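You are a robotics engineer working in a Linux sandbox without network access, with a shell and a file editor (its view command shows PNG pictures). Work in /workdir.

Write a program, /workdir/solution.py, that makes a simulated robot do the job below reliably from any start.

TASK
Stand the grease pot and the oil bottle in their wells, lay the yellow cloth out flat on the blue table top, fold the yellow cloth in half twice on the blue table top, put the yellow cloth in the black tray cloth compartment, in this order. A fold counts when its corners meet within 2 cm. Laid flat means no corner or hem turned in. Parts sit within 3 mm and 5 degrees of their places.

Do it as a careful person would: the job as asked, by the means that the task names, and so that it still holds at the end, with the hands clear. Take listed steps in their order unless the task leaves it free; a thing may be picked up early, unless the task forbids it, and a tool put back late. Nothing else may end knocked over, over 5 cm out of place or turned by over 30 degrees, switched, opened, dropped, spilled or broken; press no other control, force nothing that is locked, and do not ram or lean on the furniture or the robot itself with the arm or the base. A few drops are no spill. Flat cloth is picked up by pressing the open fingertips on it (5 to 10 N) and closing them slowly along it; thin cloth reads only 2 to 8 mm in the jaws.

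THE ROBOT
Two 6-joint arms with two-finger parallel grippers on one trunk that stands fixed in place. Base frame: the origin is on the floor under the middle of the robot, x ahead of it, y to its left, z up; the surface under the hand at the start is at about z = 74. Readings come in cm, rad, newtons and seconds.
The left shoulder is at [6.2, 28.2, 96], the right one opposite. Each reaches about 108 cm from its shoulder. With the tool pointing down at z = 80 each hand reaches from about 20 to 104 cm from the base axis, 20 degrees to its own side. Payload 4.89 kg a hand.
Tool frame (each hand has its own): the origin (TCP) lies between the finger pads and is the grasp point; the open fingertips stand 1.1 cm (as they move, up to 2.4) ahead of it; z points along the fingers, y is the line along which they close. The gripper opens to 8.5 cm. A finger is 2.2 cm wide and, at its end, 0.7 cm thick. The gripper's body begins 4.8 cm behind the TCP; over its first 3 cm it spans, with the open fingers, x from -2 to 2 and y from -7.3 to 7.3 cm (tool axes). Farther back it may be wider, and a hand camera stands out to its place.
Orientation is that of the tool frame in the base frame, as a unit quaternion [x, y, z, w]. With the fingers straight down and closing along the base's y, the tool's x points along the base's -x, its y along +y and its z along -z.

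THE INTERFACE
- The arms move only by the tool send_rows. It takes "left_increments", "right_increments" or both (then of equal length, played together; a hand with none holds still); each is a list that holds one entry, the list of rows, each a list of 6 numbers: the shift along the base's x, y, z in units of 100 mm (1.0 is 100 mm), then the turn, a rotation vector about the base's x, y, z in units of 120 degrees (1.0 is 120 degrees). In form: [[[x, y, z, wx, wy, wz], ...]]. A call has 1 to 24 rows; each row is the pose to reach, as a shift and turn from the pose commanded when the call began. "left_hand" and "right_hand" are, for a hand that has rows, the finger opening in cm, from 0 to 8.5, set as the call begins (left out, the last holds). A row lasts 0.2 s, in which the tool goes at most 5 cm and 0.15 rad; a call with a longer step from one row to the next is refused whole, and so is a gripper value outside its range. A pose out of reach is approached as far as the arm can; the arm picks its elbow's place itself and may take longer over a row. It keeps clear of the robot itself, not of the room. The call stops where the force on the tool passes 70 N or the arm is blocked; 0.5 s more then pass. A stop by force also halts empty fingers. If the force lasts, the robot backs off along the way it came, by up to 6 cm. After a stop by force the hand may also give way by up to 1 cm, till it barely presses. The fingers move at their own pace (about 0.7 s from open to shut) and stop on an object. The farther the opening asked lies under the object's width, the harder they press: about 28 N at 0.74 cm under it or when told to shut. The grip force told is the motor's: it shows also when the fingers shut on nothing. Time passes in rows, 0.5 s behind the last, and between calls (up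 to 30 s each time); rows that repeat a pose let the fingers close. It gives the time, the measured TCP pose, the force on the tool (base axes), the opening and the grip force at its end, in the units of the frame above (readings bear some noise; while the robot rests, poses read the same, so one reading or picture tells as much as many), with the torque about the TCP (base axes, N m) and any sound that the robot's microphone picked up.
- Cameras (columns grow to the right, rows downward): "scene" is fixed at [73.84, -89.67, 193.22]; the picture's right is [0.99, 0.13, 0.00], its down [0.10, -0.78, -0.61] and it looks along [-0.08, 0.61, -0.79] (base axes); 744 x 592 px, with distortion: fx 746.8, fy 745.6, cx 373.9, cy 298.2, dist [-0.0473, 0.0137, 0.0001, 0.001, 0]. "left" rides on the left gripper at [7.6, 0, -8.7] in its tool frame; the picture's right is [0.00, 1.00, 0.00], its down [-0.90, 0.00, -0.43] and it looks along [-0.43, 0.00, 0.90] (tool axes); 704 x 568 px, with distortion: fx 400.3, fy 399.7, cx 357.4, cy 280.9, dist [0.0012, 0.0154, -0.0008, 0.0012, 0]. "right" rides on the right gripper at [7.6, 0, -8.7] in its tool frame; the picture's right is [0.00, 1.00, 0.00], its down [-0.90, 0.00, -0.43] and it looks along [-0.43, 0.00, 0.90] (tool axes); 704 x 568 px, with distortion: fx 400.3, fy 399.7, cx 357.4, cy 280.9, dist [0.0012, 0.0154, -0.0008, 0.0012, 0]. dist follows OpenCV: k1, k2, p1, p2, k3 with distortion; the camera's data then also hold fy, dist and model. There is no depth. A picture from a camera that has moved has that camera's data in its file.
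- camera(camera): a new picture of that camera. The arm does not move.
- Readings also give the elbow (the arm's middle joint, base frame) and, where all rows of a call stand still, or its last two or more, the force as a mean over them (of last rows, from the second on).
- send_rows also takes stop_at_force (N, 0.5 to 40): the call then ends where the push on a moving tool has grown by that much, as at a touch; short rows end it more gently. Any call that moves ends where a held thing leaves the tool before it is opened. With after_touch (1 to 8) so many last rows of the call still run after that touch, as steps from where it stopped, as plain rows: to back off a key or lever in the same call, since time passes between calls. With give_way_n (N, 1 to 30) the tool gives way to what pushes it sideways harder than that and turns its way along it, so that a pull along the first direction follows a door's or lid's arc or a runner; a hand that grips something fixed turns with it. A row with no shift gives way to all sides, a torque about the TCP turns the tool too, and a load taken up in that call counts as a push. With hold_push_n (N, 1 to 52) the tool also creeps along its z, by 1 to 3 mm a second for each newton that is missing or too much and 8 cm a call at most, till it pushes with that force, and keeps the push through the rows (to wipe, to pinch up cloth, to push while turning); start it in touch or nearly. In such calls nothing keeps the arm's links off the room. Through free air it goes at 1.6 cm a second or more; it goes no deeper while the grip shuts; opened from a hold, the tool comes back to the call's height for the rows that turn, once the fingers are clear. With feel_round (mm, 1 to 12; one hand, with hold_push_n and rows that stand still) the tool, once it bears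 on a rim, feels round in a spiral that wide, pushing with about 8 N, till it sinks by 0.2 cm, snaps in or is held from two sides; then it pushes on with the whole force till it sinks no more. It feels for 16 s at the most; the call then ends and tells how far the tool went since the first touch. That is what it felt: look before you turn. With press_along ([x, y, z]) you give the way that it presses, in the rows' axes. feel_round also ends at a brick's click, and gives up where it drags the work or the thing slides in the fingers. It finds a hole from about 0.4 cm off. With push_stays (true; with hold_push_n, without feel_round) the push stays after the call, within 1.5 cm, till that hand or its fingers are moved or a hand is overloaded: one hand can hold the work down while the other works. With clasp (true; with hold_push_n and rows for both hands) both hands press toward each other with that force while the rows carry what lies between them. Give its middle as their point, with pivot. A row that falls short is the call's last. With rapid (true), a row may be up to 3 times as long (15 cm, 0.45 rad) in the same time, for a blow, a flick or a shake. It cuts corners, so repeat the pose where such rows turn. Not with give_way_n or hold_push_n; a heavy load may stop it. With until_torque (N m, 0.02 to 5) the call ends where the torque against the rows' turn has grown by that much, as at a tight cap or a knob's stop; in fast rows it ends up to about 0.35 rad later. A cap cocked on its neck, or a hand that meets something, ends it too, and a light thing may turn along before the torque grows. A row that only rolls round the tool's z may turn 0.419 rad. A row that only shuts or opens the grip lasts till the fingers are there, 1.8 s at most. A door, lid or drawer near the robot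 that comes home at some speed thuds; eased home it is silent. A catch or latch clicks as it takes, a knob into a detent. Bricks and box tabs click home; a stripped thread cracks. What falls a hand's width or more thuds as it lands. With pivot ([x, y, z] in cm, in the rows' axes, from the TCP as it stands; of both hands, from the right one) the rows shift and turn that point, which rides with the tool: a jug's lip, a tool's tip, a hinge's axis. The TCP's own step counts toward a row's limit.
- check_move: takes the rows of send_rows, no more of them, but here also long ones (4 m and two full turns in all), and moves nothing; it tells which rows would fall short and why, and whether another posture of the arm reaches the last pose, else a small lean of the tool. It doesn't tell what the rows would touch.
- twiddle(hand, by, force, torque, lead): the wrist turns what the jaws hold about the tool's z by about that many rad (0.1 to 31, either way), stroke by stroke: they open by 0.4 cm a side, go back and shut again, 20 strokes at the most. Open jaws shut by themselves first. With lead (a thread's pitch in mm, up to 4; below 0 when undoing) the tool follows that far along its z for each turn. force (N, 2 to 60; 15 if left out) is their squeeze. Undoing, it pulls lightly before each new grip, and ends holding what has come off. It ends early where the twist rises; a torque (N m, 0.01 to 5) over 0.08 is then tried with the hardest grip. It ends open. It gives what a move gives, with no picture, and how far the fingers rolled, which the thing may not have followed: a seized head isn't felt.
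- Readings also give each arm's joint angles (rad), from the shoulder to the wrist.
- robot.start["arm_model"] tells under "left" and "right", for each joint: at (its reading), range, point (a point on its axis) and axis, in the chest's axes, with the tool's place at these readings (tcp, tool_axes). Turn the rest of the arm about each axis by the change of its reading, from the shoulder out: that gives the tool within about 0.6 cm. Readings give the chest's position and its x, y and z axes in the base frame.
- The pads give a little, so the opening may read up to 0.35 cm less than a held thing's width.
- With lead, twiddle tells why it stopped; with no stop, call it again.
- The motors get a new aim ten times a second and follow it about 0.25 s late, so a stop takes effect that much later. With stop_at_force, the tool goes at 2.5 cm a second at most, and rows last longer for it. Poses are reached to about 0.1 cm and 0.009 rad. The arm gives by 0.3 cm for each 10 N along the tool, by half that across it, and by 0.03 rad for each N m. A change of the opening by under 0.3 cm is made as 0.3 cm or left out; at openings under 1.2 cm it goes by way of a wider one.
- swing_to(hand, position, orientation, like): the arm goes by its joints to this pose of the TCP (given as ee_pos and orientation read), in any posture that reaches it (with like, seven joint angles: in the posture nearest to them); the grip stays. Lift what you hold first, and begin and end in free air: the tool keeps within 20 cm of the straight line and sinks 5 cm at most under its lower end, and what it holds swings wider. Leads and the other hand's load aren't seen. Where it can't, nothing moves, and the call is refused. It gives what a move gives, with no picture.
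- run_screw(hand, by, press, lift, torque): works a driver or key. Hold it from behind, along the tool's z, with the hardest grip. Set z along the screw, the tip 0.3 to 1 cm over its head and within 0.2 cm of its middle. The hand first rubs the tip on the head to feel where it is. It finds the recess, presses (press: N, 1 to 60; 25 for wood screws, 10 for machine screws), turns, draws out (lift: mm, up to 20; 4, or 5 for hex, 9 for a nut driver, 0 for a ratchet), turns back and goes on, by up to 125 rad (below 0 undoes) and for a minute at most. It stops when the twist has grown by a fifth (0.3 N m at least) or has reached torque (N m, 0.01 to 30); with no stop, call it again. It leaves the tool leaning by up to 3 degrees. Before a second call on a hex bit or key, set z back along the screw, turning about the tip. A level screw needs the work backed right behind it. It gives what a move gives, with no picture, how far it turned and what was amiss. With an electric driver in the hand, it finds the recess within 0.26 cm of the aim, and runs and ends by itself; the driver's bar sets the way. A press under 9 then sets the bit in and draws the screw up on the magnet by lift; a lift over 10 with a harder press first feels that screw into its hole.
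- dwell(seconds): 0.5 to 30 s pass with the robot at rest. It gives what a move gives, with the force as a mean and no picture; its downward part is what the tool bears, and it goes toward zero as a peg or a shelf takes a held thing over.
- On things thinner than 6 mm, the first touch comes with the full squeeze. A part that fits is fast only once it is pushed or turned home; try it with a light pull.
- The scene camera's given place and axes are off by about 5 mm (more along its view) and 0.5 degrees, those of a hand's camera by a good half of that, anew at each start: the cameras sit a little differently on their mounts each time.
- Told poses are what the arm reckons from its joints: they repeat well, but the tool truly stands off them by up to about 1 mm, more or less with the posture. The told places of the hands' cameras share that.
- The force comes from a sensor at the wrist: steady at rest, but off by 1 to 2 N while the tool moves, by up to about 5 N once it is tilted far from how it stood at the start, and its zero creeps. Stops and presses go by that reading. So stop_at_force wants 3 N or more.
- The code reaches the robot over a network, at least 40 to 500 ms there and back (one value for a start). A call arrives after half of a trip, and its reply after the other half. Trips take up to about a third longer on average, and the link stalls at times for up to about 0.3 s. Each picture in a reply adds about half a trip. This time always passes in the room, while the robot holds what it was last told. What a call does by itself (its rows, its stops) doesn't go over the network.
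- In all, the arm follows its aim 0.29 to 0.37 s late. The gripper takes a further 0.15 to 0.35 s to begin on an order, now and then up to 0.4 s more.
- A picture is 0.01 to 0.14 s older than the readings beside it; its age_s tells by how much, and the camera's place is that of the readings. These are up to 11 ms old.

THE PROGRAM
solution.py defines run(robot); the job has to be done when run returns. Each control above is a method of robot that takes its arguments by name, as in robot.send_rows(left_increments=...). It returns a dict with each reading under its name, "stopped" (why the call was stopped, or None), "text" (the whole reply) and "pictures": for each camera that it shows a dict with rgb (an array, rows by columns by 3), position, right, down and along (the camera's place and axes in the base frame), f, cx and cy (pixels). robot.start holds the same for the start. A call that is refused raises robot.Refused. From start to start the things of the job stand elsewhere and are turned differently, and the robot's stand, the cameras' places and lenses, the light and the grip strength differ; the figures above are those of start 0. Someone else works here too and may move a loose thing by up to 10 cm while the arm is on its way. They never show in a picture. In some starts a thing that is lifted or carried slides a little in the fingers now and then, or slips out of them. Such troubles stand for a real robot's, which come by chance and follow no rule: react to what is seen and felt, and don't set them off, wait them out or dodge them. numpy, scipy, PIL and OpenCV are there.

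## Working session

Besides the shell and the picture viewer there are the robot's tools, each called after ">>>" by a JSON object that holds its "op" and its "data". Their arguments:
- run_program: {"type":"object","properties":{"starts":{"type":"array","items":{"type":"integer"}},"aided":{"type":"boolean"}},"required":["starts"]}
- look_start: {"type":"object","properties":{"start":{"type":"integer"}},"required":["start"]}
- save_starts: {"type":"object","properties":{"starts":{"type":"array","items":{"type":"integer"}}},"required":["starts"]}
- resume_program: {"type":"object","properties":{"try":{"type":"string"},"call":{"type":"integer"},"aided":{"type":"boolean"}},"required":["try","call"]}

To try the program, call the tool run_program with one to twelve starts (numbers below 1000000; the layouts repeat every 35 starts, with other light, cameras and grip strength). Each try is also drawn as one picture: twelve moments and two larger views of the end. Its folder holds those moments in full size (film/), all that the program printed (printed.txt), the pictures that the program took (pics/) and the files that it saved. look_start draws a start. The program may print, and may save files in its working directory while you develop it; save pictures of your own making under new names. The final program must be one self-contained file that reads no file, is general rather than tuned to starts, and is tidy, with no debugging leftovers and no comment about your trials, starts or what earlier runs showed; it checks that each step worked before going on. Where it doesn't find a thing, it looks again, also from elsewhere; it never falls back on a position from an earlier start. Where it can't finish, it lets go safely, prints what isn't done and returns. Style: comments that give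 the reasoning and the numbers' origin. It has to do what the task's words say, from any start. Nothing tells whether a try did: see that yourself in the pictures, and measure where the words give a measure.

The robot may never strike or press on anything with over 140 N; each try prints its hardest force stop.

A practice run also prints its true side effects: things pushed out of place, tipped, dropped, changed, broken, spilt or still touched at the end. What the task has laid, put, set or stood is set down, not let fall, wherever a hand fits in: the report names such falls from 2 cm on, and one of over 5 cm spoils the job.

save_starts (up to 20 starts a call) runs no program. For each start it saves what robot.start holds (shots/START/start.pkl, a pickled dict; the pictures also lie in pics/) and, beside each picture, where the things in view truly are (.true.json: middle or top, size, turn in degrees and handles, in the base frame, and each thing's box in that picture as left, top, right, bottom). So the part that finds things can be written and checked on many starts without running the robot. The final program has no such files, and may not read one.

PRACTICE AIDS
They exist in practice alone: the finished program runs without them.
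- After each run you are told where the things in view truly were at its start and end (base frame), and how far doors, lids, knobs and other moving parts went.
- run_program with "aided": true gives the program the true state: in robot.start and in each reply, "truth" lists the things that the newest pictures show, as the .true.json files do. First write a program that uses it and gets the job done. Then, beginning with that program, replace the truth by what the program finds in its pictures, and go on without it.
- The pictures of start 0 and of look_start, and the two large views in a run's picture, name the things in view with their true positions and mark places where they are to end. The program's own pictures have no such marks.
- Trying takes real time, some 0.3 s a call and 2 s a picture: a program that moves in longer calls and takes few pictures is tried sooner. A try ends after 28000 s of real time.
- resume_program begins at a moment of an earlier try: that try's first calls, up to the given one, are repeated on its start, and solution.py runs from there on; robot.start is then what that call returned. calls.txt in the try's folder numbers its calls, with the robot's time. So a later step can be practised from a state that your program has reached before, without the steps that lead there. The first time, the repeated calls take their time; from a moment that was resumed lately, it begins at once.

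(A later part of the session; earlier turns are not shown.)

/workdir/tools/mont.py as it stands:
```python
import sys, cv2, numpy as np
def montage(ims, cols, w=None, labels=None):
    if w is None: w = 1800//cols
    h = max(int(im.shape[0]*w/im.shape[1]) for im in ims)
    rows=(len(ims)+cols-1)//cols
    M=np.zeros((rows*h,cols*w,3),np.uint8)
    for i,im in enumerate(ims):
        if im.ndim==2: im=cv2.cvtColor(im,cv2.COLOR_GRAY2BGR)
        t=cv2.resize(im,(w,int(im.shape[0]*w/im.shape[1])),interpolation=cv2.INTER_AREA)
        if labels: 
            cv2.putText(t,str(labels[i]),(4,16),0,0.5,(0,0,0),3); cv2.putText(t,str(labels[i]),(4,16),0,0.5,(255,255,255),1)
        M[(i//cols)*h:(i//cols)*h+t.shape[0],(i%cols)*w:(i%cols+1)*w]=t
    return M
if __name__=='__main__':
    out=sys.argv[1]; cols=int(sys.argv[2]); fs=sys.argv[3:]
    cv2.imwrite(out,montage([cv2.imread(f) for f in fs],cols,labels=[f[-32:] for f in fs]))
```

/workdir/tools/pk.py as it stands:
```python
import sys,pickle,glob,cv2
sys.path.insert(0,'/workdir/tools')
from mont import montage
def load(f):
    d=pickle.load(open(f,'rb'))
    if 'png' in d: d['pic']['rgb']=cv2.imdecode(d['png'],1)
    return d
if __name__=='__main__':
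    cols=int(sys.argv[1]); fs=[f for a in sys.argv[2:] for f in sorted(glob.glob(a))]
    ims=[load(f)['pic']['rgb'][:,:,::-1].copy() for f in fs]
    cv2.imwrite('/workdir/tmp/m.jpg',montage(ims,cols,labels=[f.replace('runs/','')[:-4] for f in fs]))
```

>>> {"op": "run_program", "data": {"starts": [0,19,8,20,21,26], "aided": true}}

```text
start 0: the program ran to its end; ended at 39 s after 22 calls; force stops 1, the hardest at 70 N; side effects: none; picture: runs/006_start0/film.png
truly, at the start (base frame, cm): grease pot middle [77.4, 27.9, 76.7], turned -50.0 degrees; oil bottle middle [69.3, 19.3, 78.2], turned 151.0 degrees; yellow cloth middle [59.3, -0.4, 76.1], its own corners [[68.7, -2.6, 74.4], [59.7, 1.5, 74.1], [52.6, 11.4, 75.2], [59.2, -12.0, 74.1]], 30% lying open; blue table top top [64.8, -1.3, 74.0], turned 90.0 degrees; black tray cloth compartment top [52.0, 22.2, 74.4], turned 90.0 degrees; black tray middle [48.8, 22.2, 75.5], turned -90.0 degrees; red tape gun middle [50.2, 54.4, 76.9], turned 10.0 degrees; copper choke middle [59.5, -48.5, 75.8], turned -90.0 degrees
truly, at the end (base frame, cm): grease pot middle [77.4, 27.9, 76.7], turned -50.0 degrees; oil bottle middle [69.3, 19.3, 78.2], turned 151.0 degrees; yellow cloth middle [59.3, -0.4, 76.1], its own corners [[68.7, -2.6, 74.4], [59.7, 1.5, 74.1], [52.6, 11.4, 75.2], [59.2, -12.0, 74.1]], 30% lying open; black tray cloth compartment top [52.1, 22.2, 74.4], turned 90.0 degrees; red tape gun middle [50.2, 54.4, 76.9], turned 10.0 degrees; black tray middle [48.8, 22.2, 75.5], turned -90.0 degrees
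5, 0.52, -0.0, -0.01] F[0.5, 0.1, 0.2] g0.0/20.9 | r [59.17, -10.13, 83.25, -0.01, -0.0, -0.0] F[-1.0, 0.7, 0.1] g0.0/22.6 
      TEXT: stops so far: 1, the hardest at 70 N
   #13 [   18] t=19.0 n=17   l [70.25, -3.02, 109.95, -1.57, 0.0, -0.0] F[0.3, 0.3, 0.0] g0.0/21.0 | r [70.3, -23.67, 110.07, 1.57, 0.0, 0.0] F[-1.4, 0.3, -0.5] g0.0/22.3 
      TEXT: stops so far: 1, the hardest at 70 N
   #14 [   23] t=24.6 n=24  {'stop_at_force': 4} l [70.32, 8.75, 110.04, -1.57, 0.0, -0.0] F[0.5, -0.1, 0.3] g0.0/20.8 | r [70.38, -35.21, 109.95, 1.57, -0.0, -0.0] F[-0.3, 0.5, -0.1] g0.0/22.4 
      TEXT: stops so far: 1, the hardest at 70 N
TAUT 43.966575079301414
   #15 PIC scene taut ([[68.7, -2.6, 74.4], [59.7, 1.5, 74.1], [52.6, 11.4, 75.2], [59.2, -12.0, 74.1]], 0.3, 80.8)
   #16 [   26] t=26.7 n=5   l [78.34, 8.28, 107.02, -1.57, 0.0, -0.0] F[0.2, 0.2, 0.5] g0.0/21.2 | r [78.24, -34.93, 107.06, 1.57, -0.0, -0.0] F[-1.1, -0.1, -0.2] g0.0/22.8 
      TEXT: stops so far: 1, the hardest at 70 N
   #17 [   29] t=31.5 n=21   l [42.49, 8.27, 75.98, -1.57, 0.4, 0.01] F[1.1, 0.6, 0.4] g0.0/20.9 | r [43.3, -34.91, 76.46, 1.57, 0.4, 0.0] F[-1.5, 0.1, -0.1] g0.0/22.5 
      TEXT: right hand out of reach, approached as far as the arm can: row 20 (row 20: the arm would meet the robot's body; short by 0.9 cm and 0.0 rad) / stops so far: 1, the hardest at 70 N
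   #18 PIC scene laid ([[68.7, -2.6, 74.4], [59.7, 1.5, 74.1], [52.6, 11.4, 75.2], [59.2, -12.0, 74.1]], 0.3, 80.8)
   #19 [   32] t=33.4 n=1 {'left': 3.5, 'right': 3.5}  l [42.45, 8.27, 76.0, -1.57, 0.4, 0.01] F[1.5, 0.1, 0.4] g3.49/0.0 | r [43.29, -34.91, 76.46, 1.57, 0.4, 0.0] F[-1.9, 0.4, 0.2] g3.49/0.0 
      TEXT: stops so far: 1, the hardest at 70 N
   #20 [   33] t=34.4 n=4   l [39.61, 8.32, 78.88, -1.57, 0.4, 0.0] F[1.0, 0.6, 0.4] g3.49/0.0 | r [43.3, -34.93, 76.46, 1.57, 0.4, 0.0] F[-1.9, 0.1, -0.1] g3.49/0.0 
      TEXT: right hand out of reach, approached as far as the arm can: row 1 (row 1: the arm would meet the robot's body; short by 4.1 cm and 0.0 rad) / stops so far: 1, the hardest at 70 N
   #21 [   35] t=38.3 n=15 {'right': 8.5}  r [57.3, -13.21, 111.97, -0.0, -0.2, 0.01] F[-0.8, 0.2, -0.6] g8.53/0.0 | l [34.93, 41.9, 105.04, 0.3, 0.0, -0.0] F[0.9, 0.6, 0.5] g3.49/0.0 
      TEXT: stops so far: 1, the hardest at 70 N
   #22 PIC right flat ([[68.7, -2.6, 74.4], [59.7, 1.5, 74.1], [52.6, 11.4, 75.2], [59.2, -12.0, 74.1]], 0.3, 80.8)
{'01': 9.9, '02': 21.4, '03': 13.4, '12': 12.2, '13': 13.5, '23': 24.3}

start 19: the program ran to its end; ended at 42 s after 23 calls; force stops 0; side effects: none; picture: runs/006_start19/film.png
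truly, at the start (base frame, cm): grease pot middle [82.0, 26.2, 76.7], turned -81.0 degrees; oil bottle middle [78.2, 17.5, 78.2], turned 96.0 degrees; yellow cloth middle [61.5, -2.6, 76.2], its own corners [[69.1, -6.9, 74.6], [62.3, -1.1, 74.1], [61.3, 9.5, 74.1], [55.5, -13.4, 74.1]], 27% lying open; blue table top top [64.8, 3.7, 74.0], turned 90.0 degrees; black tray cloth compartment top [52.0, 27.2, 74.4], turned 90.0 degrees; black tray middle [48.8, 27.2, 75.5], turned -90.0 degrees; copper choke middle [59.5, -43.5, 75.8], turned -90.0 degrees; red tape gun middle [50.2, 59.4, 76.9], turned 10.0 degrees; copper choke middle [66.5, -43.5, 75.8], turned -90.0 degrees; thumb nut middle [74.0, -43.5, 76.3], turned -90.0 degrees; brush clip middle [59.5, -49.7, 75.5], turned -90.0 degrees; motor brush middle [66.5, -49.7, 75.7], turned -90.0 degrees
truly, at the end (base frame, cm): grease pot middle [82.0, 26.2, 76.7], turned -81.0 degrees; oil bottle middle [78.2, 17.5, 78.2], turned 96.0 degrees; yellow cloth middle [60.5, -30.8, 75.1], its own corners [[65.7, -34.0, 77.3], [66.6, -23.3, 74.1], [69.2, -33.8, 74.1], [42.2, -30.5, 75.7]], 41% lying open; blue table top top [64.8, 3.7, 74.0], turned 90.0 degrees; black tray cloth compartment top [52.0, 27.2, 74.4], turned 90.0 degrees; black tray middle [48.8, 27.2, 75.5], turned -90.0 degrees; red tape gun middle [50.2, 59.4, 76.9], turned 10.0 degrees
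, [62.3, -1.1, 74.1], [61.4, 10.3, 74.1], [56.2, -12.0, 74.0]], 0.29, 80.1)
   #12 [   33] t=17.6 n=4 {'left': 0, 'right': 0}  l [61.33, 7.73, 81.78, 0.02, 0.0, 0.0] F[-0.2, 0.2, -0.6] g0.0/0.0 | r [56.37, -11.78, 81.71, -0.51, 0.0, 0.01] F[0.3, -0.2, -0.6] g0.23/11.6 
   #13 [   44] t=21.7 n=16   l [70.27, 1.66, 109.98, -1.57, -0.0, 0.0] F[0.3, 0.5, -0.4] g0.0/0.1 | r [70.28, -18.24, 109.99, 1.57, 0.01, 0.0] F[0.2, -0.4, -0.3] g0.23/11.9 
   #14 [   51] t=25.0 n=13  {'stop_at_force': 4} l [70.32, 7.9, 109.99, -1.57, -0.0, -0.0] F[0.0, 0.0, 0.1] g0.0/0.1 | r [70.33, -24.47, 109.99, 1.57, 0.01, 0.01] F[0.2, 0.4, -0.5] g0.23/11.7 
   #15 [   57] t=28.2 n=12  {'stop_at_force': 4} l [70.34, 13.76, 110.04, -1.57, -0.0, -0.0] F[-0.4, 0.1, -0.2] g0.0/0.0 | r [70.29, -30.34, 110.02, 1.58, -0.0, -0.01] F[-0.2, 0.0, -0.5] g0.23/11.9 
TAUT 44.10042688478058
   #16 PIC scene taut ([[77.2, -30.2, 83.6], [66.7, -22.9, 74.1], [64.7, -32.4, 83.2], [70.9, -30.3, 109.4]], 0.13, 111.0)
   #17 [   63] t=30.2 n=5   l [78.3, 13.3, 106.99, -1.57, -0.0, -0.0] F[0.0, 0.3, 0.1] g0.0/0.0 | r [78.31, -29.93, 107.0, 1.57, -0.01, 0.0] F[0.0, 0.3, -0.9] g0.23/11.5 
   #18 [   78] t=35.1 n=21   l [40.28, 13.44, 75.03, -1.58, 0.4, 0.01] F[0.9, -0.6, 0.4] g0.0/0.0 | r [41.65, -29.96, 75.68, 1.57, 0.4, 0.0] F[0.1, -0.9, -1.2] g0.23/11.0 
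      TEXT: right hand out of reach, approached as far as the arm can: row 21 (row 21: the arm would meet the robot's body; short by 1.5 cm and 0.0 rad)
   #19 PIC scene laid ([[65.7, -34.0, 77.3], [66.6, -23.3, 74.1], [69.2, -33.8, 74.1], [42.5, -29.9, 75.3]], 0.4, 78.2)
   #20 [   84] t=36.9 n=1 {'left': 3.5, 'right': 3.5}  l [40.29, 13.42, 75.02, -1.58, 0.4, 0.0] F[1.1, -1.0, 0.0] g3.49/0.2 | r [41.65, -29.96, 75.68, 1.57, 0.4, 0.0] F[0.0, -1.1, -1.3] g3.53/0.1 
   #21 [   85] t=37.9 n=4   l [37.43, 13.37, 77.85, -1.58, 0.41, 0.0] F[1.2, -0.6, -0.5] g3.49/0.1 | r [41.57, -29.97, 75.84, 1.57, 0.4, 0.0] F[-0.2, -1.2, -0.8] g3.53/0.2 
      TEXT: right hand out of reach, approached as far as the arm can: row 1 (row 1: the arm would meet the robot's body; short by 3.9 cm and 0.0 rad)
   #22 [   88] t=41.8 n=15 {'right': 8.5}  r [57.28, -8.29, 111.98, -0.0, -0.2, -0.0] F[0.4, -0.1, 0.0] g8.53/0.0 | l [34.96, 42.02, 105.05, 0.3, -0.0, -0.0] F[0.3, -0.2, -0.6] g3.49/0.1 
   #23 PIC right flat ([[65.7, -34.0, 77.3], [66.6, -23.3, 74.1], [69.2, -33.8, 74.1], [42.2, -30.5, 75.7]], 0.41, 78.2)
{'01': 11.2, '02': 4.7, '03': 23.8, '12': 10.8, '13': 25.5, '23': 27.2}

start 8: the program ran to its end; ended at 40 s after 22 calls; force stops 0; side effects: none; picture: runs/006_start8/film.png
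truly, at the start (base frame, cm): grease pot middle [80.8, 28.7, 76.7], turned -154.0 degrees; oil bottle middle [78.1, 16.1, 78.2], turned 113.0 degrees; yellow cloth middle [65.0, -6.3, 76.1], its own corners [[70.3, -15.7, 75.8], [66.1, -4.8, 74.1], [67.4, 5.9, 74.5], [52.6, -9.9, 74.1]], 25% lying open; blue table top top [64.8, -1.3, 74.0], turned 90.0 degrees; black tray cloth compartment top [52.0, 22.2, 74.4], turned 90.0 degrees; brown carton right bottom flap middle [38.3, 75.0, 74.5], turned to -0.0 degrees (shut 90.0, open 0.0); brown carton back bottom flap middle [37.9, 78.0, 75.1], turned to 0.0 degrees (shut 90.0, open 0.0); red tape gun middle [50.2, 54.4, 76.9], turned 10.0 degrees; brown carton back wall middle [46.8, 78.0, 75.1], turned to 178.0 degrees (shut 90.0, open 0.0); brown carton back top flap middle [55.7, 78.0, 75.1], turned to 0.0 degrees (shut 90.0, open 0.0); order label middle [69.3, 72.0, 81.5], turned -90.0 degrees; brown carton front bottom flap middle [37.9, 94.0, 74.2], turned to 0.0 degrees (shut 90.0, open 0.0); brown carton left bottom flap middle [38.3, 97.0, 74.8], turned to 0.0 degrees (shut 90.0, open 0.0); copper choke middle [66.5, -48.5, 75.8], turned -90.0 degrees; copper choke middle [59.5, -48.5, 75.8], turned -90.0 degrees; thumb nut middle [74.0, -48.5, 76.3], turned -90.0 degrees
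truly, at the end (base frame, cm): grease pot middle [80.8, 28.7, 76.7], turned -154.0 degrees; oil bottle middle [78.1, 16.1, 78.2], turned 113.0 degrees; yellow cloth middle [53.5, -12.9, 74.6], its own corners [[65.5, -28.1, 74.2], [67.1, 2.4, 75.3], [38.6, 0.7, 75.4], [40.9, -23.0, 76.1]], 76% lying open; blue table top top [64.8, -1.3, 74.0], turned 90.0 degrees; black tray cloth compartment top [52.0, 22.2, 74.4], turned 90.0 degrees; red tape gun middle [50.2, 54.4, 76.9], turned 10.0 degrees; black tray middle [48.8, 22.2, 75.5], turned -90.0 degrees
truly, parts that move: brown carton right bottom flap turns from 90 (shut) to 0 (open) degrees: -0 at the start, -0 to -0 on the way, -0 at the end; brown carton back bottom flap turns from 90 (shut) to 0 (open) degrees: 0 at the start, 0 to 0 on the way, 0 at the end; brown carton back wall turns from 90 (shut) to 0 (open) degrees: 178 at the start, 178 to 178 on the way, 178 at the end; brown carton back top flap turns from 90 (shut) to 0 (open) degrees: 0 at the start, 0 to 0 on the way, 0 at the end; brown carton front bottom flap turns from 90 (shut) to 0 (open) degrees: 0 at the start, 0 to 0 on the way, 0 at the end; brown carton left bottom flap turns from 90 (shut) to 0 (open) degrees: 0 at the start, 0 to 0 on the way, 0 at the end
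], 0.25, 80.8)
   #9 [   28] t=17.5 n=3 {'left': 0, 'right': 0} {'hold_push_n': 7} l [67.1, 3.92, 74.14, -0.2, 0.01, 0.0] F[-0.9, -1.7, 7.9] g0.36/9.3 | r [54.37, -9.32, 74.11, -1.29, 0.01, 0.0] F[-0.7, 1.4, 7.1] g0.24/7.7 
   #10 PIC left pinched ([[70.3, -15.8, 75.6], [66.1, -4.8, 74.1], [67.2, 3.9, 74.0], [54.0, -9.4, 74.0]], 0.25, 81.0)
   #11 PIC right pinched ([[70.3, -15.8, 75.6], [66.1, -4.8, 74.1], [67.2, 3.9, 74.0], [54.0, -9.4, 74.0]], 0.25, 81.0)
   #12 [   35] t=19.3 n=4 {'left': 0, 'right': 0}  l [67.05, 4.04, 81.77, -0.2, 0.01, 0.0] F[1.2, 0.5, -1.1] g0.29/4.7 | r [54.34, -9.42, 81.79, -1.29, 0.01, 0.0] F[0.2, -0.2, 0.1] g0.24/6.6 
   #13 [   51] t=24.4 n=22   l [70.3, -4.09, 110.02, -1.57, -0.0, 0.0] F[0.7, -0.2, -1.1] g0.29/4.8 | r [70.29, -22.43, 109.94, 1.57, 0.0, 0.0] F[-0.3, -0.1, -0.6] g0.24/7.3 
   #14 [   56] t=26.0 n=13  {'stop_at_force': 4} l [70.32, -2.7, 109.98, -1.56, -0.0, 0.0] F[0.7, -1.0, 0.3] g0.24/4.0 | r [70.24, -23.78, 109.94, 1.57, 0.01, 0.0] F[-0.1, -0.7, -0.3] g0.24/7.4 stopped in row 5 (left hand): the force on the tool changed by as much as was asked; the commanded pose now li
TAUT 21.073646959926222
   #15 PIC scene taut ([[76.0, -26.7, 83.9], [78.8, -8.0, 83.9], [70.3, -2.8, 110.9], [70.8, -23.6, 109.3]], 0.15, 111.5)
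   #16 [   62] t=27.9 n=5   l [78.29, -3.26, 107.06, -1.57, 0.16, -0.0] F[0.0, -0.7, -0.5] g0.19/42.9 | r [78.4, -23.44, 107.04, 1.57, -0.0, -0.01] F[0.1, -0.3, -0.3] g0.24/7.0 
   #17 [   77] t=32.8 n=21   l [40.34, -3.13, 75.11, -1.57, 0.41, 0.0] F[2.6, -0.5, 2.7] g0.19/42.8 | r [40.27, -23.4, 75.01, 1.58, 0.39, -0.0] F[2.0, 0.0, -0.8] g0.24/7.1 
   #18 PIC scene laid ([[65.5, -28.1, 74.2], [67.0, 2.4, 75.3], [40.0, -3.2, 76.0], [41.0, -23.3, 74.6]], 0.74, 77.7)
   #19 [   82] t=34.5 n=1 {'left': 3.5, 'right': 3.5}  l [40.33, -3.11, 75.0, -1.57, 0.4, 0.01] F[0.6, -0.8, 0.1] g3.48/0.0 | r [40.27, -23.39, 75.0, 1.58, 0.39, -0.0] F[1.6, -0.2, -0.8] g3.55/0.0 
   #20 [   85] t=36.1 n=4   l [37.33, -3.1, 90.02, -1.57, 0.4, 0.01] F[0.2, -0.7, -0.5] g3.48/0.0 | r [37.15, -23.47, 90.02, 1.58, 0.39, -0.0] F[1.1, -0.4, -0.8] g3.55/0.1 
   #21 [   87] t=39.9 n=15 {'right': 8.5}  r [57.38, -13.29, 111.98, -0.0, -0.19, -0.0] F[-0.6, -0.7, 0.5] g8.52/0.1 | l [34.92, 41.93, 104.96, 0.3, 0.0, 0.0] F[0.9, -1.2, -0.3] g3.48/0.0 
   #22 PIC right flat ([[65.5, -28.1, 74.2], [67.1, 2.4, 75.3], [38.6, 0.7, 75.4], [40.9, -23.0, 76.1]], 0.76, 77.6)
{'01': 30.6, '02': 39.4, '03': 25.2, '12': 28.6, '13': 36.5, '23': 23.8}

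start 20: the program ran to its end; ended at 43 s after 22 calls; force stops 0; side effects: none; picture: runs/006_start20/film.png
truly, at the start (base frame, cm): grease pot middle [76.1, 13.0, 76.7], turned 158.0 degrees; oil bottle middle [86.0, 17.4, 78.2], turned 160.0 degrees; yellow cloth middle [64.3, -14.9, 76.2], its own corners [[71.2, -22.5, 75.0], [64.5, -13.0, 74.1], [67.7, -4.9, 74.1], [54.3, -22.8, 74.1]], 24% lying open; blue table top top [69.8, -6.3, 74.0], turned 90.0 degrees; black tray cloth compartment top [57.0, 17.2, 74.4], turned 90.0 degrees; red tape gun middle [55.2, 49.4, 76.9], turned 10.0 degrees; copper choke middle [64.5, -53.5, 75.8], turned -90.0 degrees; copper choke middle [71.5, -53.5, 75.8], turned -90.0 degrees; black tray middle [53.8, 17.2, 75.5], turned -90.0 degrees; thumb nut middle [79.0, -53.5, 76.3], turned -90.0 degrees; order label middle [74.3, 67.0, 81.5], turned -90.0 degrees; brush clip middle [64.5, -59.7, 75.5], turned -90.0 degrees; motor brush middle [71.5, -59.7, 75.7], turned -90.0 degrees; thumb nut middle [79.0, -59.5, 76.3], turned -90.0 degrees
truly, at the end (base frame, cm): grease pot middle [76.1, 13.0, 76.7], turned 158.0 degrees; oil bottle middle [86.0, 17.4, 78.2], turned 160.0 degrees; yellow cloth middle [58.4, -20.6, 74.4], its own corners [[73.2, -28.3, 74.4], [74.7, -9.7, 77.3], [44.3, -11.7, 74.4], [44.6, -27.7, 76.0]], 70% lying open; blue table top top [69.8, -6.3, 74.0], turned 90.0 degrees; black tray cloth compartment top [57.0, 17.2, 74.4], turned 90.0 degrees; red tape gun middle [55.2, 49.4, 76.9], turned 10.0 degrees; black tray middle [53.8, 17.2, 75.5], turned -90.0 degrees
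[   38] t=19.4 n=3 {'left': 0, 'right': 0} {'hold_push_n': 7} l [67.1, -6.72, 74.19, -0.33, -0.0, -0.0] F[-0.3, -1.6, 6.3] g0.17/25.5 | r [55.83, -21.68, 74.21, -0.9, 0.01, 0.01] F[0.9, -0.5, 7.0] g0.36/7.6 
   #10 PIC left pinched ([[71.2, -22.6, 75.0], [64.5, -13.0, 74.1], [68.0, -5.9, 74.1], [55.8, -21.9, 74.1]], 0.24, 81.1)
   #11 PIC right pinched ([[71.2, -22.6, 75.0], [64.5, -13.0, 74.1], [68.0, -5.9, 74.1], [55.8, -21.9, 74.1]], 0.24, 81.1)
   #12 [   45] t=21.3 n=4 {'left': 0, 'right': 0}  l [67.07, -6.59, 81.85, -0.33, -0.0, -0.0] F[0.7, 0.0, -0.1] g0.17/26.4 | r [55.72, -21.67, 81.87, -0.9, 0.01, 0.01] F[-0.4, 0.1, -0.4] g0.31/6.7 
   #13 [   58] t=25.8 n=19   l [75.3, -9.1, 109.98, -1.57, 0.28, -0.01] F[-0.5, -5.4, 1.9] g0.17/26.0 | r [75.3, -27.51, 109.99, 1.57, 0.0, 0.01] F[0.3, 5.9, -1.0] g0.28/5.8 
   #14 [   61] t=26.9 n=14  {'stop_at_force': 4} l [75.28, -9.09, 110.12, -1.57, 0.27, -0.01] F[-0.2, -5.2, 2.4] g0.17/25.5 | r [75.37, -27.59, 110.0, 1.57, 0.0, 0.01] F[0.3, 4.9, -0.4] g0.28/5.8 stopped in row 3 (left hand): the force on the tool changed by as much as was asked; the commanded pose now li
TAUT 18.49668666628457
   #15 PIC scene taut ([[74.4, -25.0, 81.2], [78.7, -8.8, 80.4], [75.2, -11.1, 110.3], [75.5, -27.2, 109.7]], 0.07, 111.3)
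   #16 [   70] t=29.7 n=5   l [83.27, -9.25, 106.89, -1.57, 0.47, 0.01] F[-1.4, -1.3, 3.3] g0.17/25.4 | r [83.2, -27.28, 106.99, 1.57, 0.0, -0.0] F[0.1, 1.5, -0.1] g0.28/5.3 
   #17 [   84] t=34.8 n=21   l [45.34, -9.44, 75.03, -1.57, 0.4, 0.0] F[-0.6, -0.4, 3.3] g0.17/25.8 | r [45.35, -27.17, 75.07, 1.57, 0.4, -0.01] F[0.2, 0.1, 0.1] g0.25/5.5 
   #18 PIC scene laid ([[73.6, -28.2, 74.4], [74.7, -9.6, 77.3], [45.2, -11.5, 75.1], [45.6, -26.8, 74.9]], 0.68, 77.3)
   #19 [   90] t=36.4 n=1 {'left': 3.5, 'right': 3.5}  l [45.33, -9.45, 75.02, -1.57, 0.4, 0.0] F[-0.8, 0.1, 2.7] g3.47/0.0 | r [45.36, -27.17, 75.07, 1.57, 0.4, -0.01] F[-0.3, 0.1, -0.1] g3.56/0.0 
   #20 [   92] t=38.8 n=4   l [42.43, -9.46, 89.91, -1.57, 0.4, 0.0] F[-1.0, -0.1, 2.9] g3.47/0.1 | r [42.29, -27.18, 90.09, 1.57, 0.4, -0.01] F[0.0, -0.3, -0.7] g3.56/0.1 
   #21 [   96] t=42.5 n=15 {'right': 8.5}  r [62.31, -18.35, 111.98, -0.0, -0.19, -0.0] F[0.0, 0.0, 0.3] g8.51/0.0 | l [34.92, 41.94, 104.97, 0.3, 0.01, -0.0] F[0.2, -0.2, -0.1] g3.47/0.0 
   #22 PIC right flat ([[73.2, -28.3, 74.4], [74.7, -9.7, 77.3], [44.3, -11.7, 74.4], [44.6, -27.7, 76.0]], 0.7, 77.3)
{'01': 18.9, '02': 33.3, '03': 28.7, '12': 30.6, '13': 35.1, '23': 16.1}

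start 21: the program ran to its end; ended at 38 s after 22 calls; force stops 0; side effects: none; picture: runs/006_start21/film.png
truly, at the start (base frame, cm): grease pot middle [72.8, 4.7, 76.7], turned 89.0 degrees; oil bottle middle [60.6, 17.1, 78.2], turned -39.0 degrees; yellow cloth middle [54.8, -12.5, 76.0], its own corners [[62.6, -20.4, 74.1], [56.1, -11.2, 74.1], [57.0, -2.2, 74.1], [45.6, -21.5, 74.2]], 26% lying open; blue table top top [54.8, -6.3, 74.0], turned 90.0 degrees; black tray cloth compartment top [42.0, 17.2, 74.4], turned 90.0 degrees; black tray middle [38.8, 17.2, 75.5], turned -90.0 degrees; thumb nut middle [64.0, -53.5, 76.3], turned -90.0 degrees; copper choke middle [56.5, -53.5, 75.8], turned -90.0 degrees; red tape gun middle [40.2, 49.4, 76.9], turned 10.0 degrees; copper choke middle [49.5, -53.5, 75.8], turned -90.0 degrees; thumb nut middle [64.0, -59.5, 76.3], turned -90.0 degrees; motor brush middle [56.5, -59.7, 75.7], turned -90.0 degrees
truly, at the end (base frame, cm): grease pot middle [72.8, 4.7, 76.7], turned 89.0 degrees; oil bottle middle [60.6, 17.1, 78.2], turned -39.0 degrees; yellow cloth middle [50.8, -19.5, 74.3], its own corners [[65.7, -23.8, 74.3], [66.2, -5.1, 75.0], [37.6, -4.9, 74.3], [37.9, -30.9, 77.0]], 80% lying open; blue table top top [54.8, -6.3, 74.0], turned 90.0 degrees; black tray cloth compartment top [42.0, 17.2, 74.4], turned 90.0 degrees; red tape gun middle [40.2, 49.4, 76.9], turned 10.0 degrees; black tray middle [38.8, 17.2, 75.5], turned -90.0 degrees
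.0, -20.8, 74.0]], 0.25, 81.0)
   #11 PIC right pinched ([[62.6, -20.3, 74.1], [56.1, -11.2, 74.1], [57.5, -4.1, 74.1], [46.0, -20.8, 74.0]], 0.25, 81.0)
   #12 [   38] t=19.1 n=4 {'left': 0, 'right': 0}  l [56.57, -4.0, 81.88, -0.21, 0.0, 0.01] F[-0.4, 0.1, -0.8] g0.15/38.0 | r [46.9, -20.27, 81.86, -0.79, -0.0, 0.0] F[-0.2, -0.3, -0.9] g0.3/4.8 
   #13 [   50] t=23.6 n=19   l [60.26, -8.79, 109.94, -1.57, -0.01, 0.0] F[-0.5, 0.0, -0.7] g0.15/37.8 | r [60.3, -27.83, 110.02, 1.57, 0.0, 0.0] F[0.0, 0.3, -0.8] g0.3/4.9 
   #14 [   57] t=25.8 n=13  {'stop_at_force': 4} l [60.26, -5.83, 110.03, -1.57, -0.0, -0.01] F[-0.5, -2.1, -0.5] g0.15/38.1 | r [60.28, -30.71, 110.04, 1.56, 0.0, 0.0] F[0.0, 2.4, -0.8] g0.3/4.8 stopped in row 9 (left hand): the force on the tool changed by as much as was asked; the commanded pose now li
TAUT 24.875761076018374
   #15 PIC scene taut ([[60.5, -23.2, 82.9], [63.9, -6.4, 81.4], [60.3, -6.8, 109.8], [61.0, -31.0, 109.3]], 0.1, 111.0)
   #16 [   62] t=27.6 n=5   l [68.35, -6.21, 106.95, -1.58, -0.0, 0.0] F[-0.3, -0.1, -0.3] g0.15/37.6 | r [68.3, -30.4, 106.99, 1.57, -0.0, -0.01] F[-0.2, -0.3, -0.2] g0.3/3.7 
   #17 [   73] t=31.7 n=21   l [38.53, -6.34, 79.91, -1.57, 0.38, -0.0] F[1.7, 1.7, -1.3] g0.15/38.1 | r [39.63, -30.34, 80.79, 1.57, 0.37, 0.0] F[0.2, 0.0, -0.2] g0.3/4.8 
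      TEXT: right hand out of reach, approached as far as the arm can: row 17 (row 17: the arm would meet the robot's body; short by 1.4 cm and 0.017 rad)
   #18 PIC scene laid ([[65.8, -23.9, 74.3], [66.4, -5.1, 75.0], [38.6, -7.3, 79.8], [40.5, -30.7, 80.3]], 0.74, 81.7)
   #19 [   78] t=33.3 n=1 {'left': 3.5, 'right': 3.5}  l [38.48, -6.3, 79.91, -1.57, 0.37, -0.0] F[1.6, 1.9, -0.6] g3.48/0.0 | r [39.64, -30.34, 80.79, 1.57, 0.37, 0.0] F[0.3, 0.1, 0.0] g3.48/0.1 
   #20 [   79] t=34.1 n=4   l [35.69, -6.27, 82.73, -1.57, 0.38, -0.0] F[1.5, 1.7, -1.3] g3.48/0.1 | r [39.31, -30.33, 81.01, 1.57, 0.37, 0.0] F[0.3, -0.4, -0.4] g3.48/0.1 
      TEXT: right hand out of reach, approached as far as the arm can: row 1 (row 1: the arm would meet the robot's body; short by 3.7 cm and 0.0 rad)
   #21 [   81] t=37.8 n=15 {'right': 8.5}  r [47.25, -18.31, 112.03, 0.0, -0.2, 0.0] F[0.3, -0.6, -0.5] g8.47/0.1 | l [34.92, 41.94, 105.11, 0.3, -0.0, -0.0] F[-0.3, -0.4, 0.0] g3.48/0.0 
   #22 PIC right flat ([[65.7, -23.8, 74.3], [66.2, -5.1, 75.0], [37.6, -4.9, 74.3], [37.9, -30.9, 77.0]], 0.8, 77.0)
{'01': 18.7, '02': 33.9, '03': 28.8, '12': 28.6, '13': 38.3, '23': 26.1}

start 26: the program ran to its end; ended at 32 s after 22 calls; force stops 0; side effects: none; picture: runs/006_start26/film.png
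truly, at the start (base frame, cm): grease pot middle [64.0, -3.4, 76.7], turned -90.0 degrees; oil bottle middle [57.1, 3.0, 78.2], turned 105.0 degrees; yellow cloth middle [50.4, -14.0, 76.1], its own corners [[57.2, -21.6, 74.2], [51.0, -12.6, 74.1], [54.8, -3.5, 74.6], [39.9, -22.7, 74.2]], 27% lying open; blue table top top [54.8, -11.3, 74.0], turned 90.0 degrees; black tray cloth compartment top [42.0, 12.2, 74.4], turned 90.0 degrees; black tray middle [38.8, 12.2, 75.5], turned -90.0 degrees; thumb nut middle [64.0, -58.5, 76.3], turned -90.0 degrees; copper choke middle [56.5, -58.5, 75.8], turned -90.0 degrees; copper choke middle [49.5, -58.5, 75.8], turned -90.0 degrees; red tape gun middle [40.2, 44.4, 76.9], turned 10.0 degrees; thumb nut middle [64.0, -64.5, 76.3], turned -90.0 degrees; motor brush middle [56.5, -64.7, 75.7], turned -90.0 degrees
truly, at the end (base frame, cm): grease pot middle [64.0, -3.4, 76.7], turned -90.0 degrees; oil bottle middle [57.1, 3.0, 78.2], turned 105.0 degrees; yellow cloth middle [50.5, -22.0, 74.3], its own corners [[65.0, -25.0, 74.3], [66.2, -8.8, 75.1], [35.6, -6.8, 74.8], [36.8, -30.8, 76.7]], 80% lying open; blue table top top [54.8, -11.3, 74.0], turned 90.0 degrees; black tray cloth compartment top [42.0, 12.2, 74.4], turned 90.0 degrees; red tape gun middle [40.2, 44.4, 76.9], turned 10.0 degrees; brown carton right wall middle [36.8, 65.0, 74.5], turned to 2.0 degrees (shut 90.0, open 0.0); order label middle [59.3, 62.0, 81.5], turned -90.0 degrees; brown carton right bottom flap middle [28.3, 65.0, 74.5], turned to -0.0 degrees (shut 90.0, open 0.0); brown carton back wall middle [36.8, 68.0, 75.1], turned to 178.0 degrees (shut 90.0, open 0.0); brown carton back bottom flap middle [27.9, 68.0, 75.1],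 turned to 0.0 degrees (shut 90.0, open 0.0); brown carton back top flap middle [45.7, 68.0, 75.1], turned to 0.0 degrees (shut 90.0, open 0.0); black tray middle [38.8, 12.2, 75.5], turned -90.0 degrees
truly, parts that move: brown carton right wall turns from 90 (shut) to 0 (open) degrees: 2 at the start, 2 to 2 on the way, 2 at the end; brown carton right bottom flap turns from 90 (shut) to 0 (open) degrees: -0 at the start, -0 to -0 on the way, -0 at the end; brown carton back wall turns from 90 (shut) to 0 (open) degrees: 178 at the start, 178 to 178 on the way, 178 at the end; brown carton back bottom flap turns from 90 (shut) to 0 (open) degrees: 0 at the start, 0 to 0 on the way, 0 at the end; brown carton back top flap turns from 90 (shut) to 0 (open) degrees: 0 at the start, 0 to 0 on the way, 0 at the end
 74.0]], 0.28, 80.6)
   #11 PIC right pinched ([[57.2, -21.7, 74.2], [51.0, -12.6, 74.1], [54.5, -5.5, 74.1], [40.5, -21.9, 74.1]], 0.28, 80.6)
   #12 [   27] t=14.7 n=4 {'left': 0, 'right': 0}  l [54.07, -5.16, 81.93, -0.4, -0.0, -0.0] F[-0.2, 0.0, -0.4] g0.16/27.9 | r [41.27, -21.54, 81.9, -0.88, -0.0, 0.01] F[0.8, -0.3, 0.1] g0.24/27.9 
   #13 [   38] t=19.1 n=19   l [60.32, -13.04, 110.02, -1.57, 0.0, -0.0] F[-0.2, -2.7, -0.4] g0.16/27.7 | r [60.35, -33.57, 110.05, 1.58, 0.0, 0.01] F[-0.3, 2.3, 0.0] g0.24/27.8 
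   #14 [   42] t=20.3 n=24  {'stop_at_force': 4} l [60.28, -12.96, 110.05, -1.57, 0.0, -0.01] F[0.2, -3.9, 0.0] g0.16/27.5 | r [60.34, -33.79, 110.09, 1.58, 0.0, 0.01] F[0.1, 3.4, 0.2] g0.24/27.9 stopped in row 3 (right hand): the force on the tool changed by as much as was asked; the commanded pose now l
TAUT 20.82851784885756
   #15 PIC scene taut ([[60.8, -25.7, 83.2], [62.4, -10.4, 80.6], [60.3, -13.6, 109.9], [60.9, -33.8, 109.3]], 0.1, 111.4)
   #16 [   47] t=22.0 n=5   l [68.36, -13.17, 107.0, -1.57, 0.11, 0.01] F[-0.4, -0.7, 0.4] g0.16/28.1 | r [68.26, -33.36, 106.96, 1.57, -0.0, -0.01] F[0.2, 0.5, 1.2] g0.24/27.0 
   #17 [   59] t=26.1 n=21   l [38.5, -13.32, 79.86, -1.57, 0.38, 0.0] F[0.7, -0.8, 0.2] g0.16/27.8 | r [40.25, -33.35, 81.33, 1.57, 0.36, -0.0] F[0.8, 0.4, 0.3] g0.24/28.4 
      TEXT: right hand out of reach, approached as far as the arm can: row 17 (row 17: the arm would meet the robot's body; short by 2.3 cm and 0.017 rad)
   #18 PIC scene laid ([[65.0, -25.0, 74.3], [66.2, -8.8, 75.1], [38.5, -14.0, 79.8], [41.0, -33.3, 80.8]], 0.7, 82.1)
   #19 [   64] t=27.6 n=1 {'left': 3.5, 'right': 3.5}  l [38.51, -13.3, 79.86, -1.57, 0.38, 0.0] F[0.5, -0.3, 0.0] g3.48/0.1 | r [40.25, -33.36, 81.34, 1.57, 0.36, 0.0] F[1.2, -0.5, -0.6] g3.52/0.1 
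   #20 [   66] t=28.5 n=4   l [35.61, -13.29, 82.68, -1.57, 0.38, 0.0] F[0.3, -0.3, 0.0] g3.48/0.0 | r [39.97, -33.29, 81.59, 1.57, 0.36, 0.0] F[-0.4, -1.0, -0.2] g3.52/0.1 
      TEXT: right hand out of reach, approached as far as the arm can: row 1 (row 1: the arm would meet the robot's body; short by 3.7 cm and 0.0 rad)
   #21 [   68] t=32.2 n=15 {'right': 8.5}  r [47.34, -23.31, 112.03, 0.0, -0.2, -0.0] F[0.6, 0.1, 0.6] g8.52/0.1 | l [35.04, 41.98, 105.05, 0.3, 0.0, 0.0] F[-0.4, -0.3, 0.2] g3.48/0.0 
   #22 PIC right flat ([[65.0, -25.0, 74.3], [66.2, -8.8, 75.1], [35.6, -6.8, 74.8], [36.8, -30.8, 76.7]], 0.8, 76.7)
{'01': 16.3, '02': 34.6, '03': 28.9, '12': 30.7, '13': 36.8, '23': 24.1}
```

```bash
cd /workdir; grep -B2 -m1 -A1 "70 N" runs/006_start0/printed.txt | cut -c1-400; python3 tools/pk.py 5 'runs/006_start8/p*'{pressed,pinched,flat}* 'runs/006_start20/p*'{pressed,pinched,flat}* 'runs/006_start21/p*'{pressed,pinched,flat}* 'runs/006_start26/p*'{pressed,pinched,flat}* 'runs/006_start19/p*'{pressed,pinched,flat}*
```

```text
        0.00000000e+00,  0.00000000e+00])} 6.585188128592436
   #3 [    4] t=5.7 n=10 {'left': 3.0, 'right': 3.0}  l [53.41, 9.8, 86.04, 0.52, -0.01, 0.01] F[0.1, 0.3, 0.0] g2.96/0.0 | r [59.31, -10.28, 86.03, -0.0, -0.01, 0.01] F[-1.1, 0.4, 0.2] g3.0/0.1 
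   #4 [    6] t=7.3 n=3   l [53.63, 9.84, 76.93, 0.52, -0.01, 0.0] F[-1.6, -0.6, 3.8] g3.0/0.1 | r [59.25, -10.1, 76.84, -0.01, 0.0, -0.0] F[-0.3, 0.3, -0.7] g3.0/0.1 stopped in row 3 (left hand): the force on the tool passed its limit at 70 N (the readings are from after the 
      TEXT: stops so far: 1, the hardest at 70 N
```

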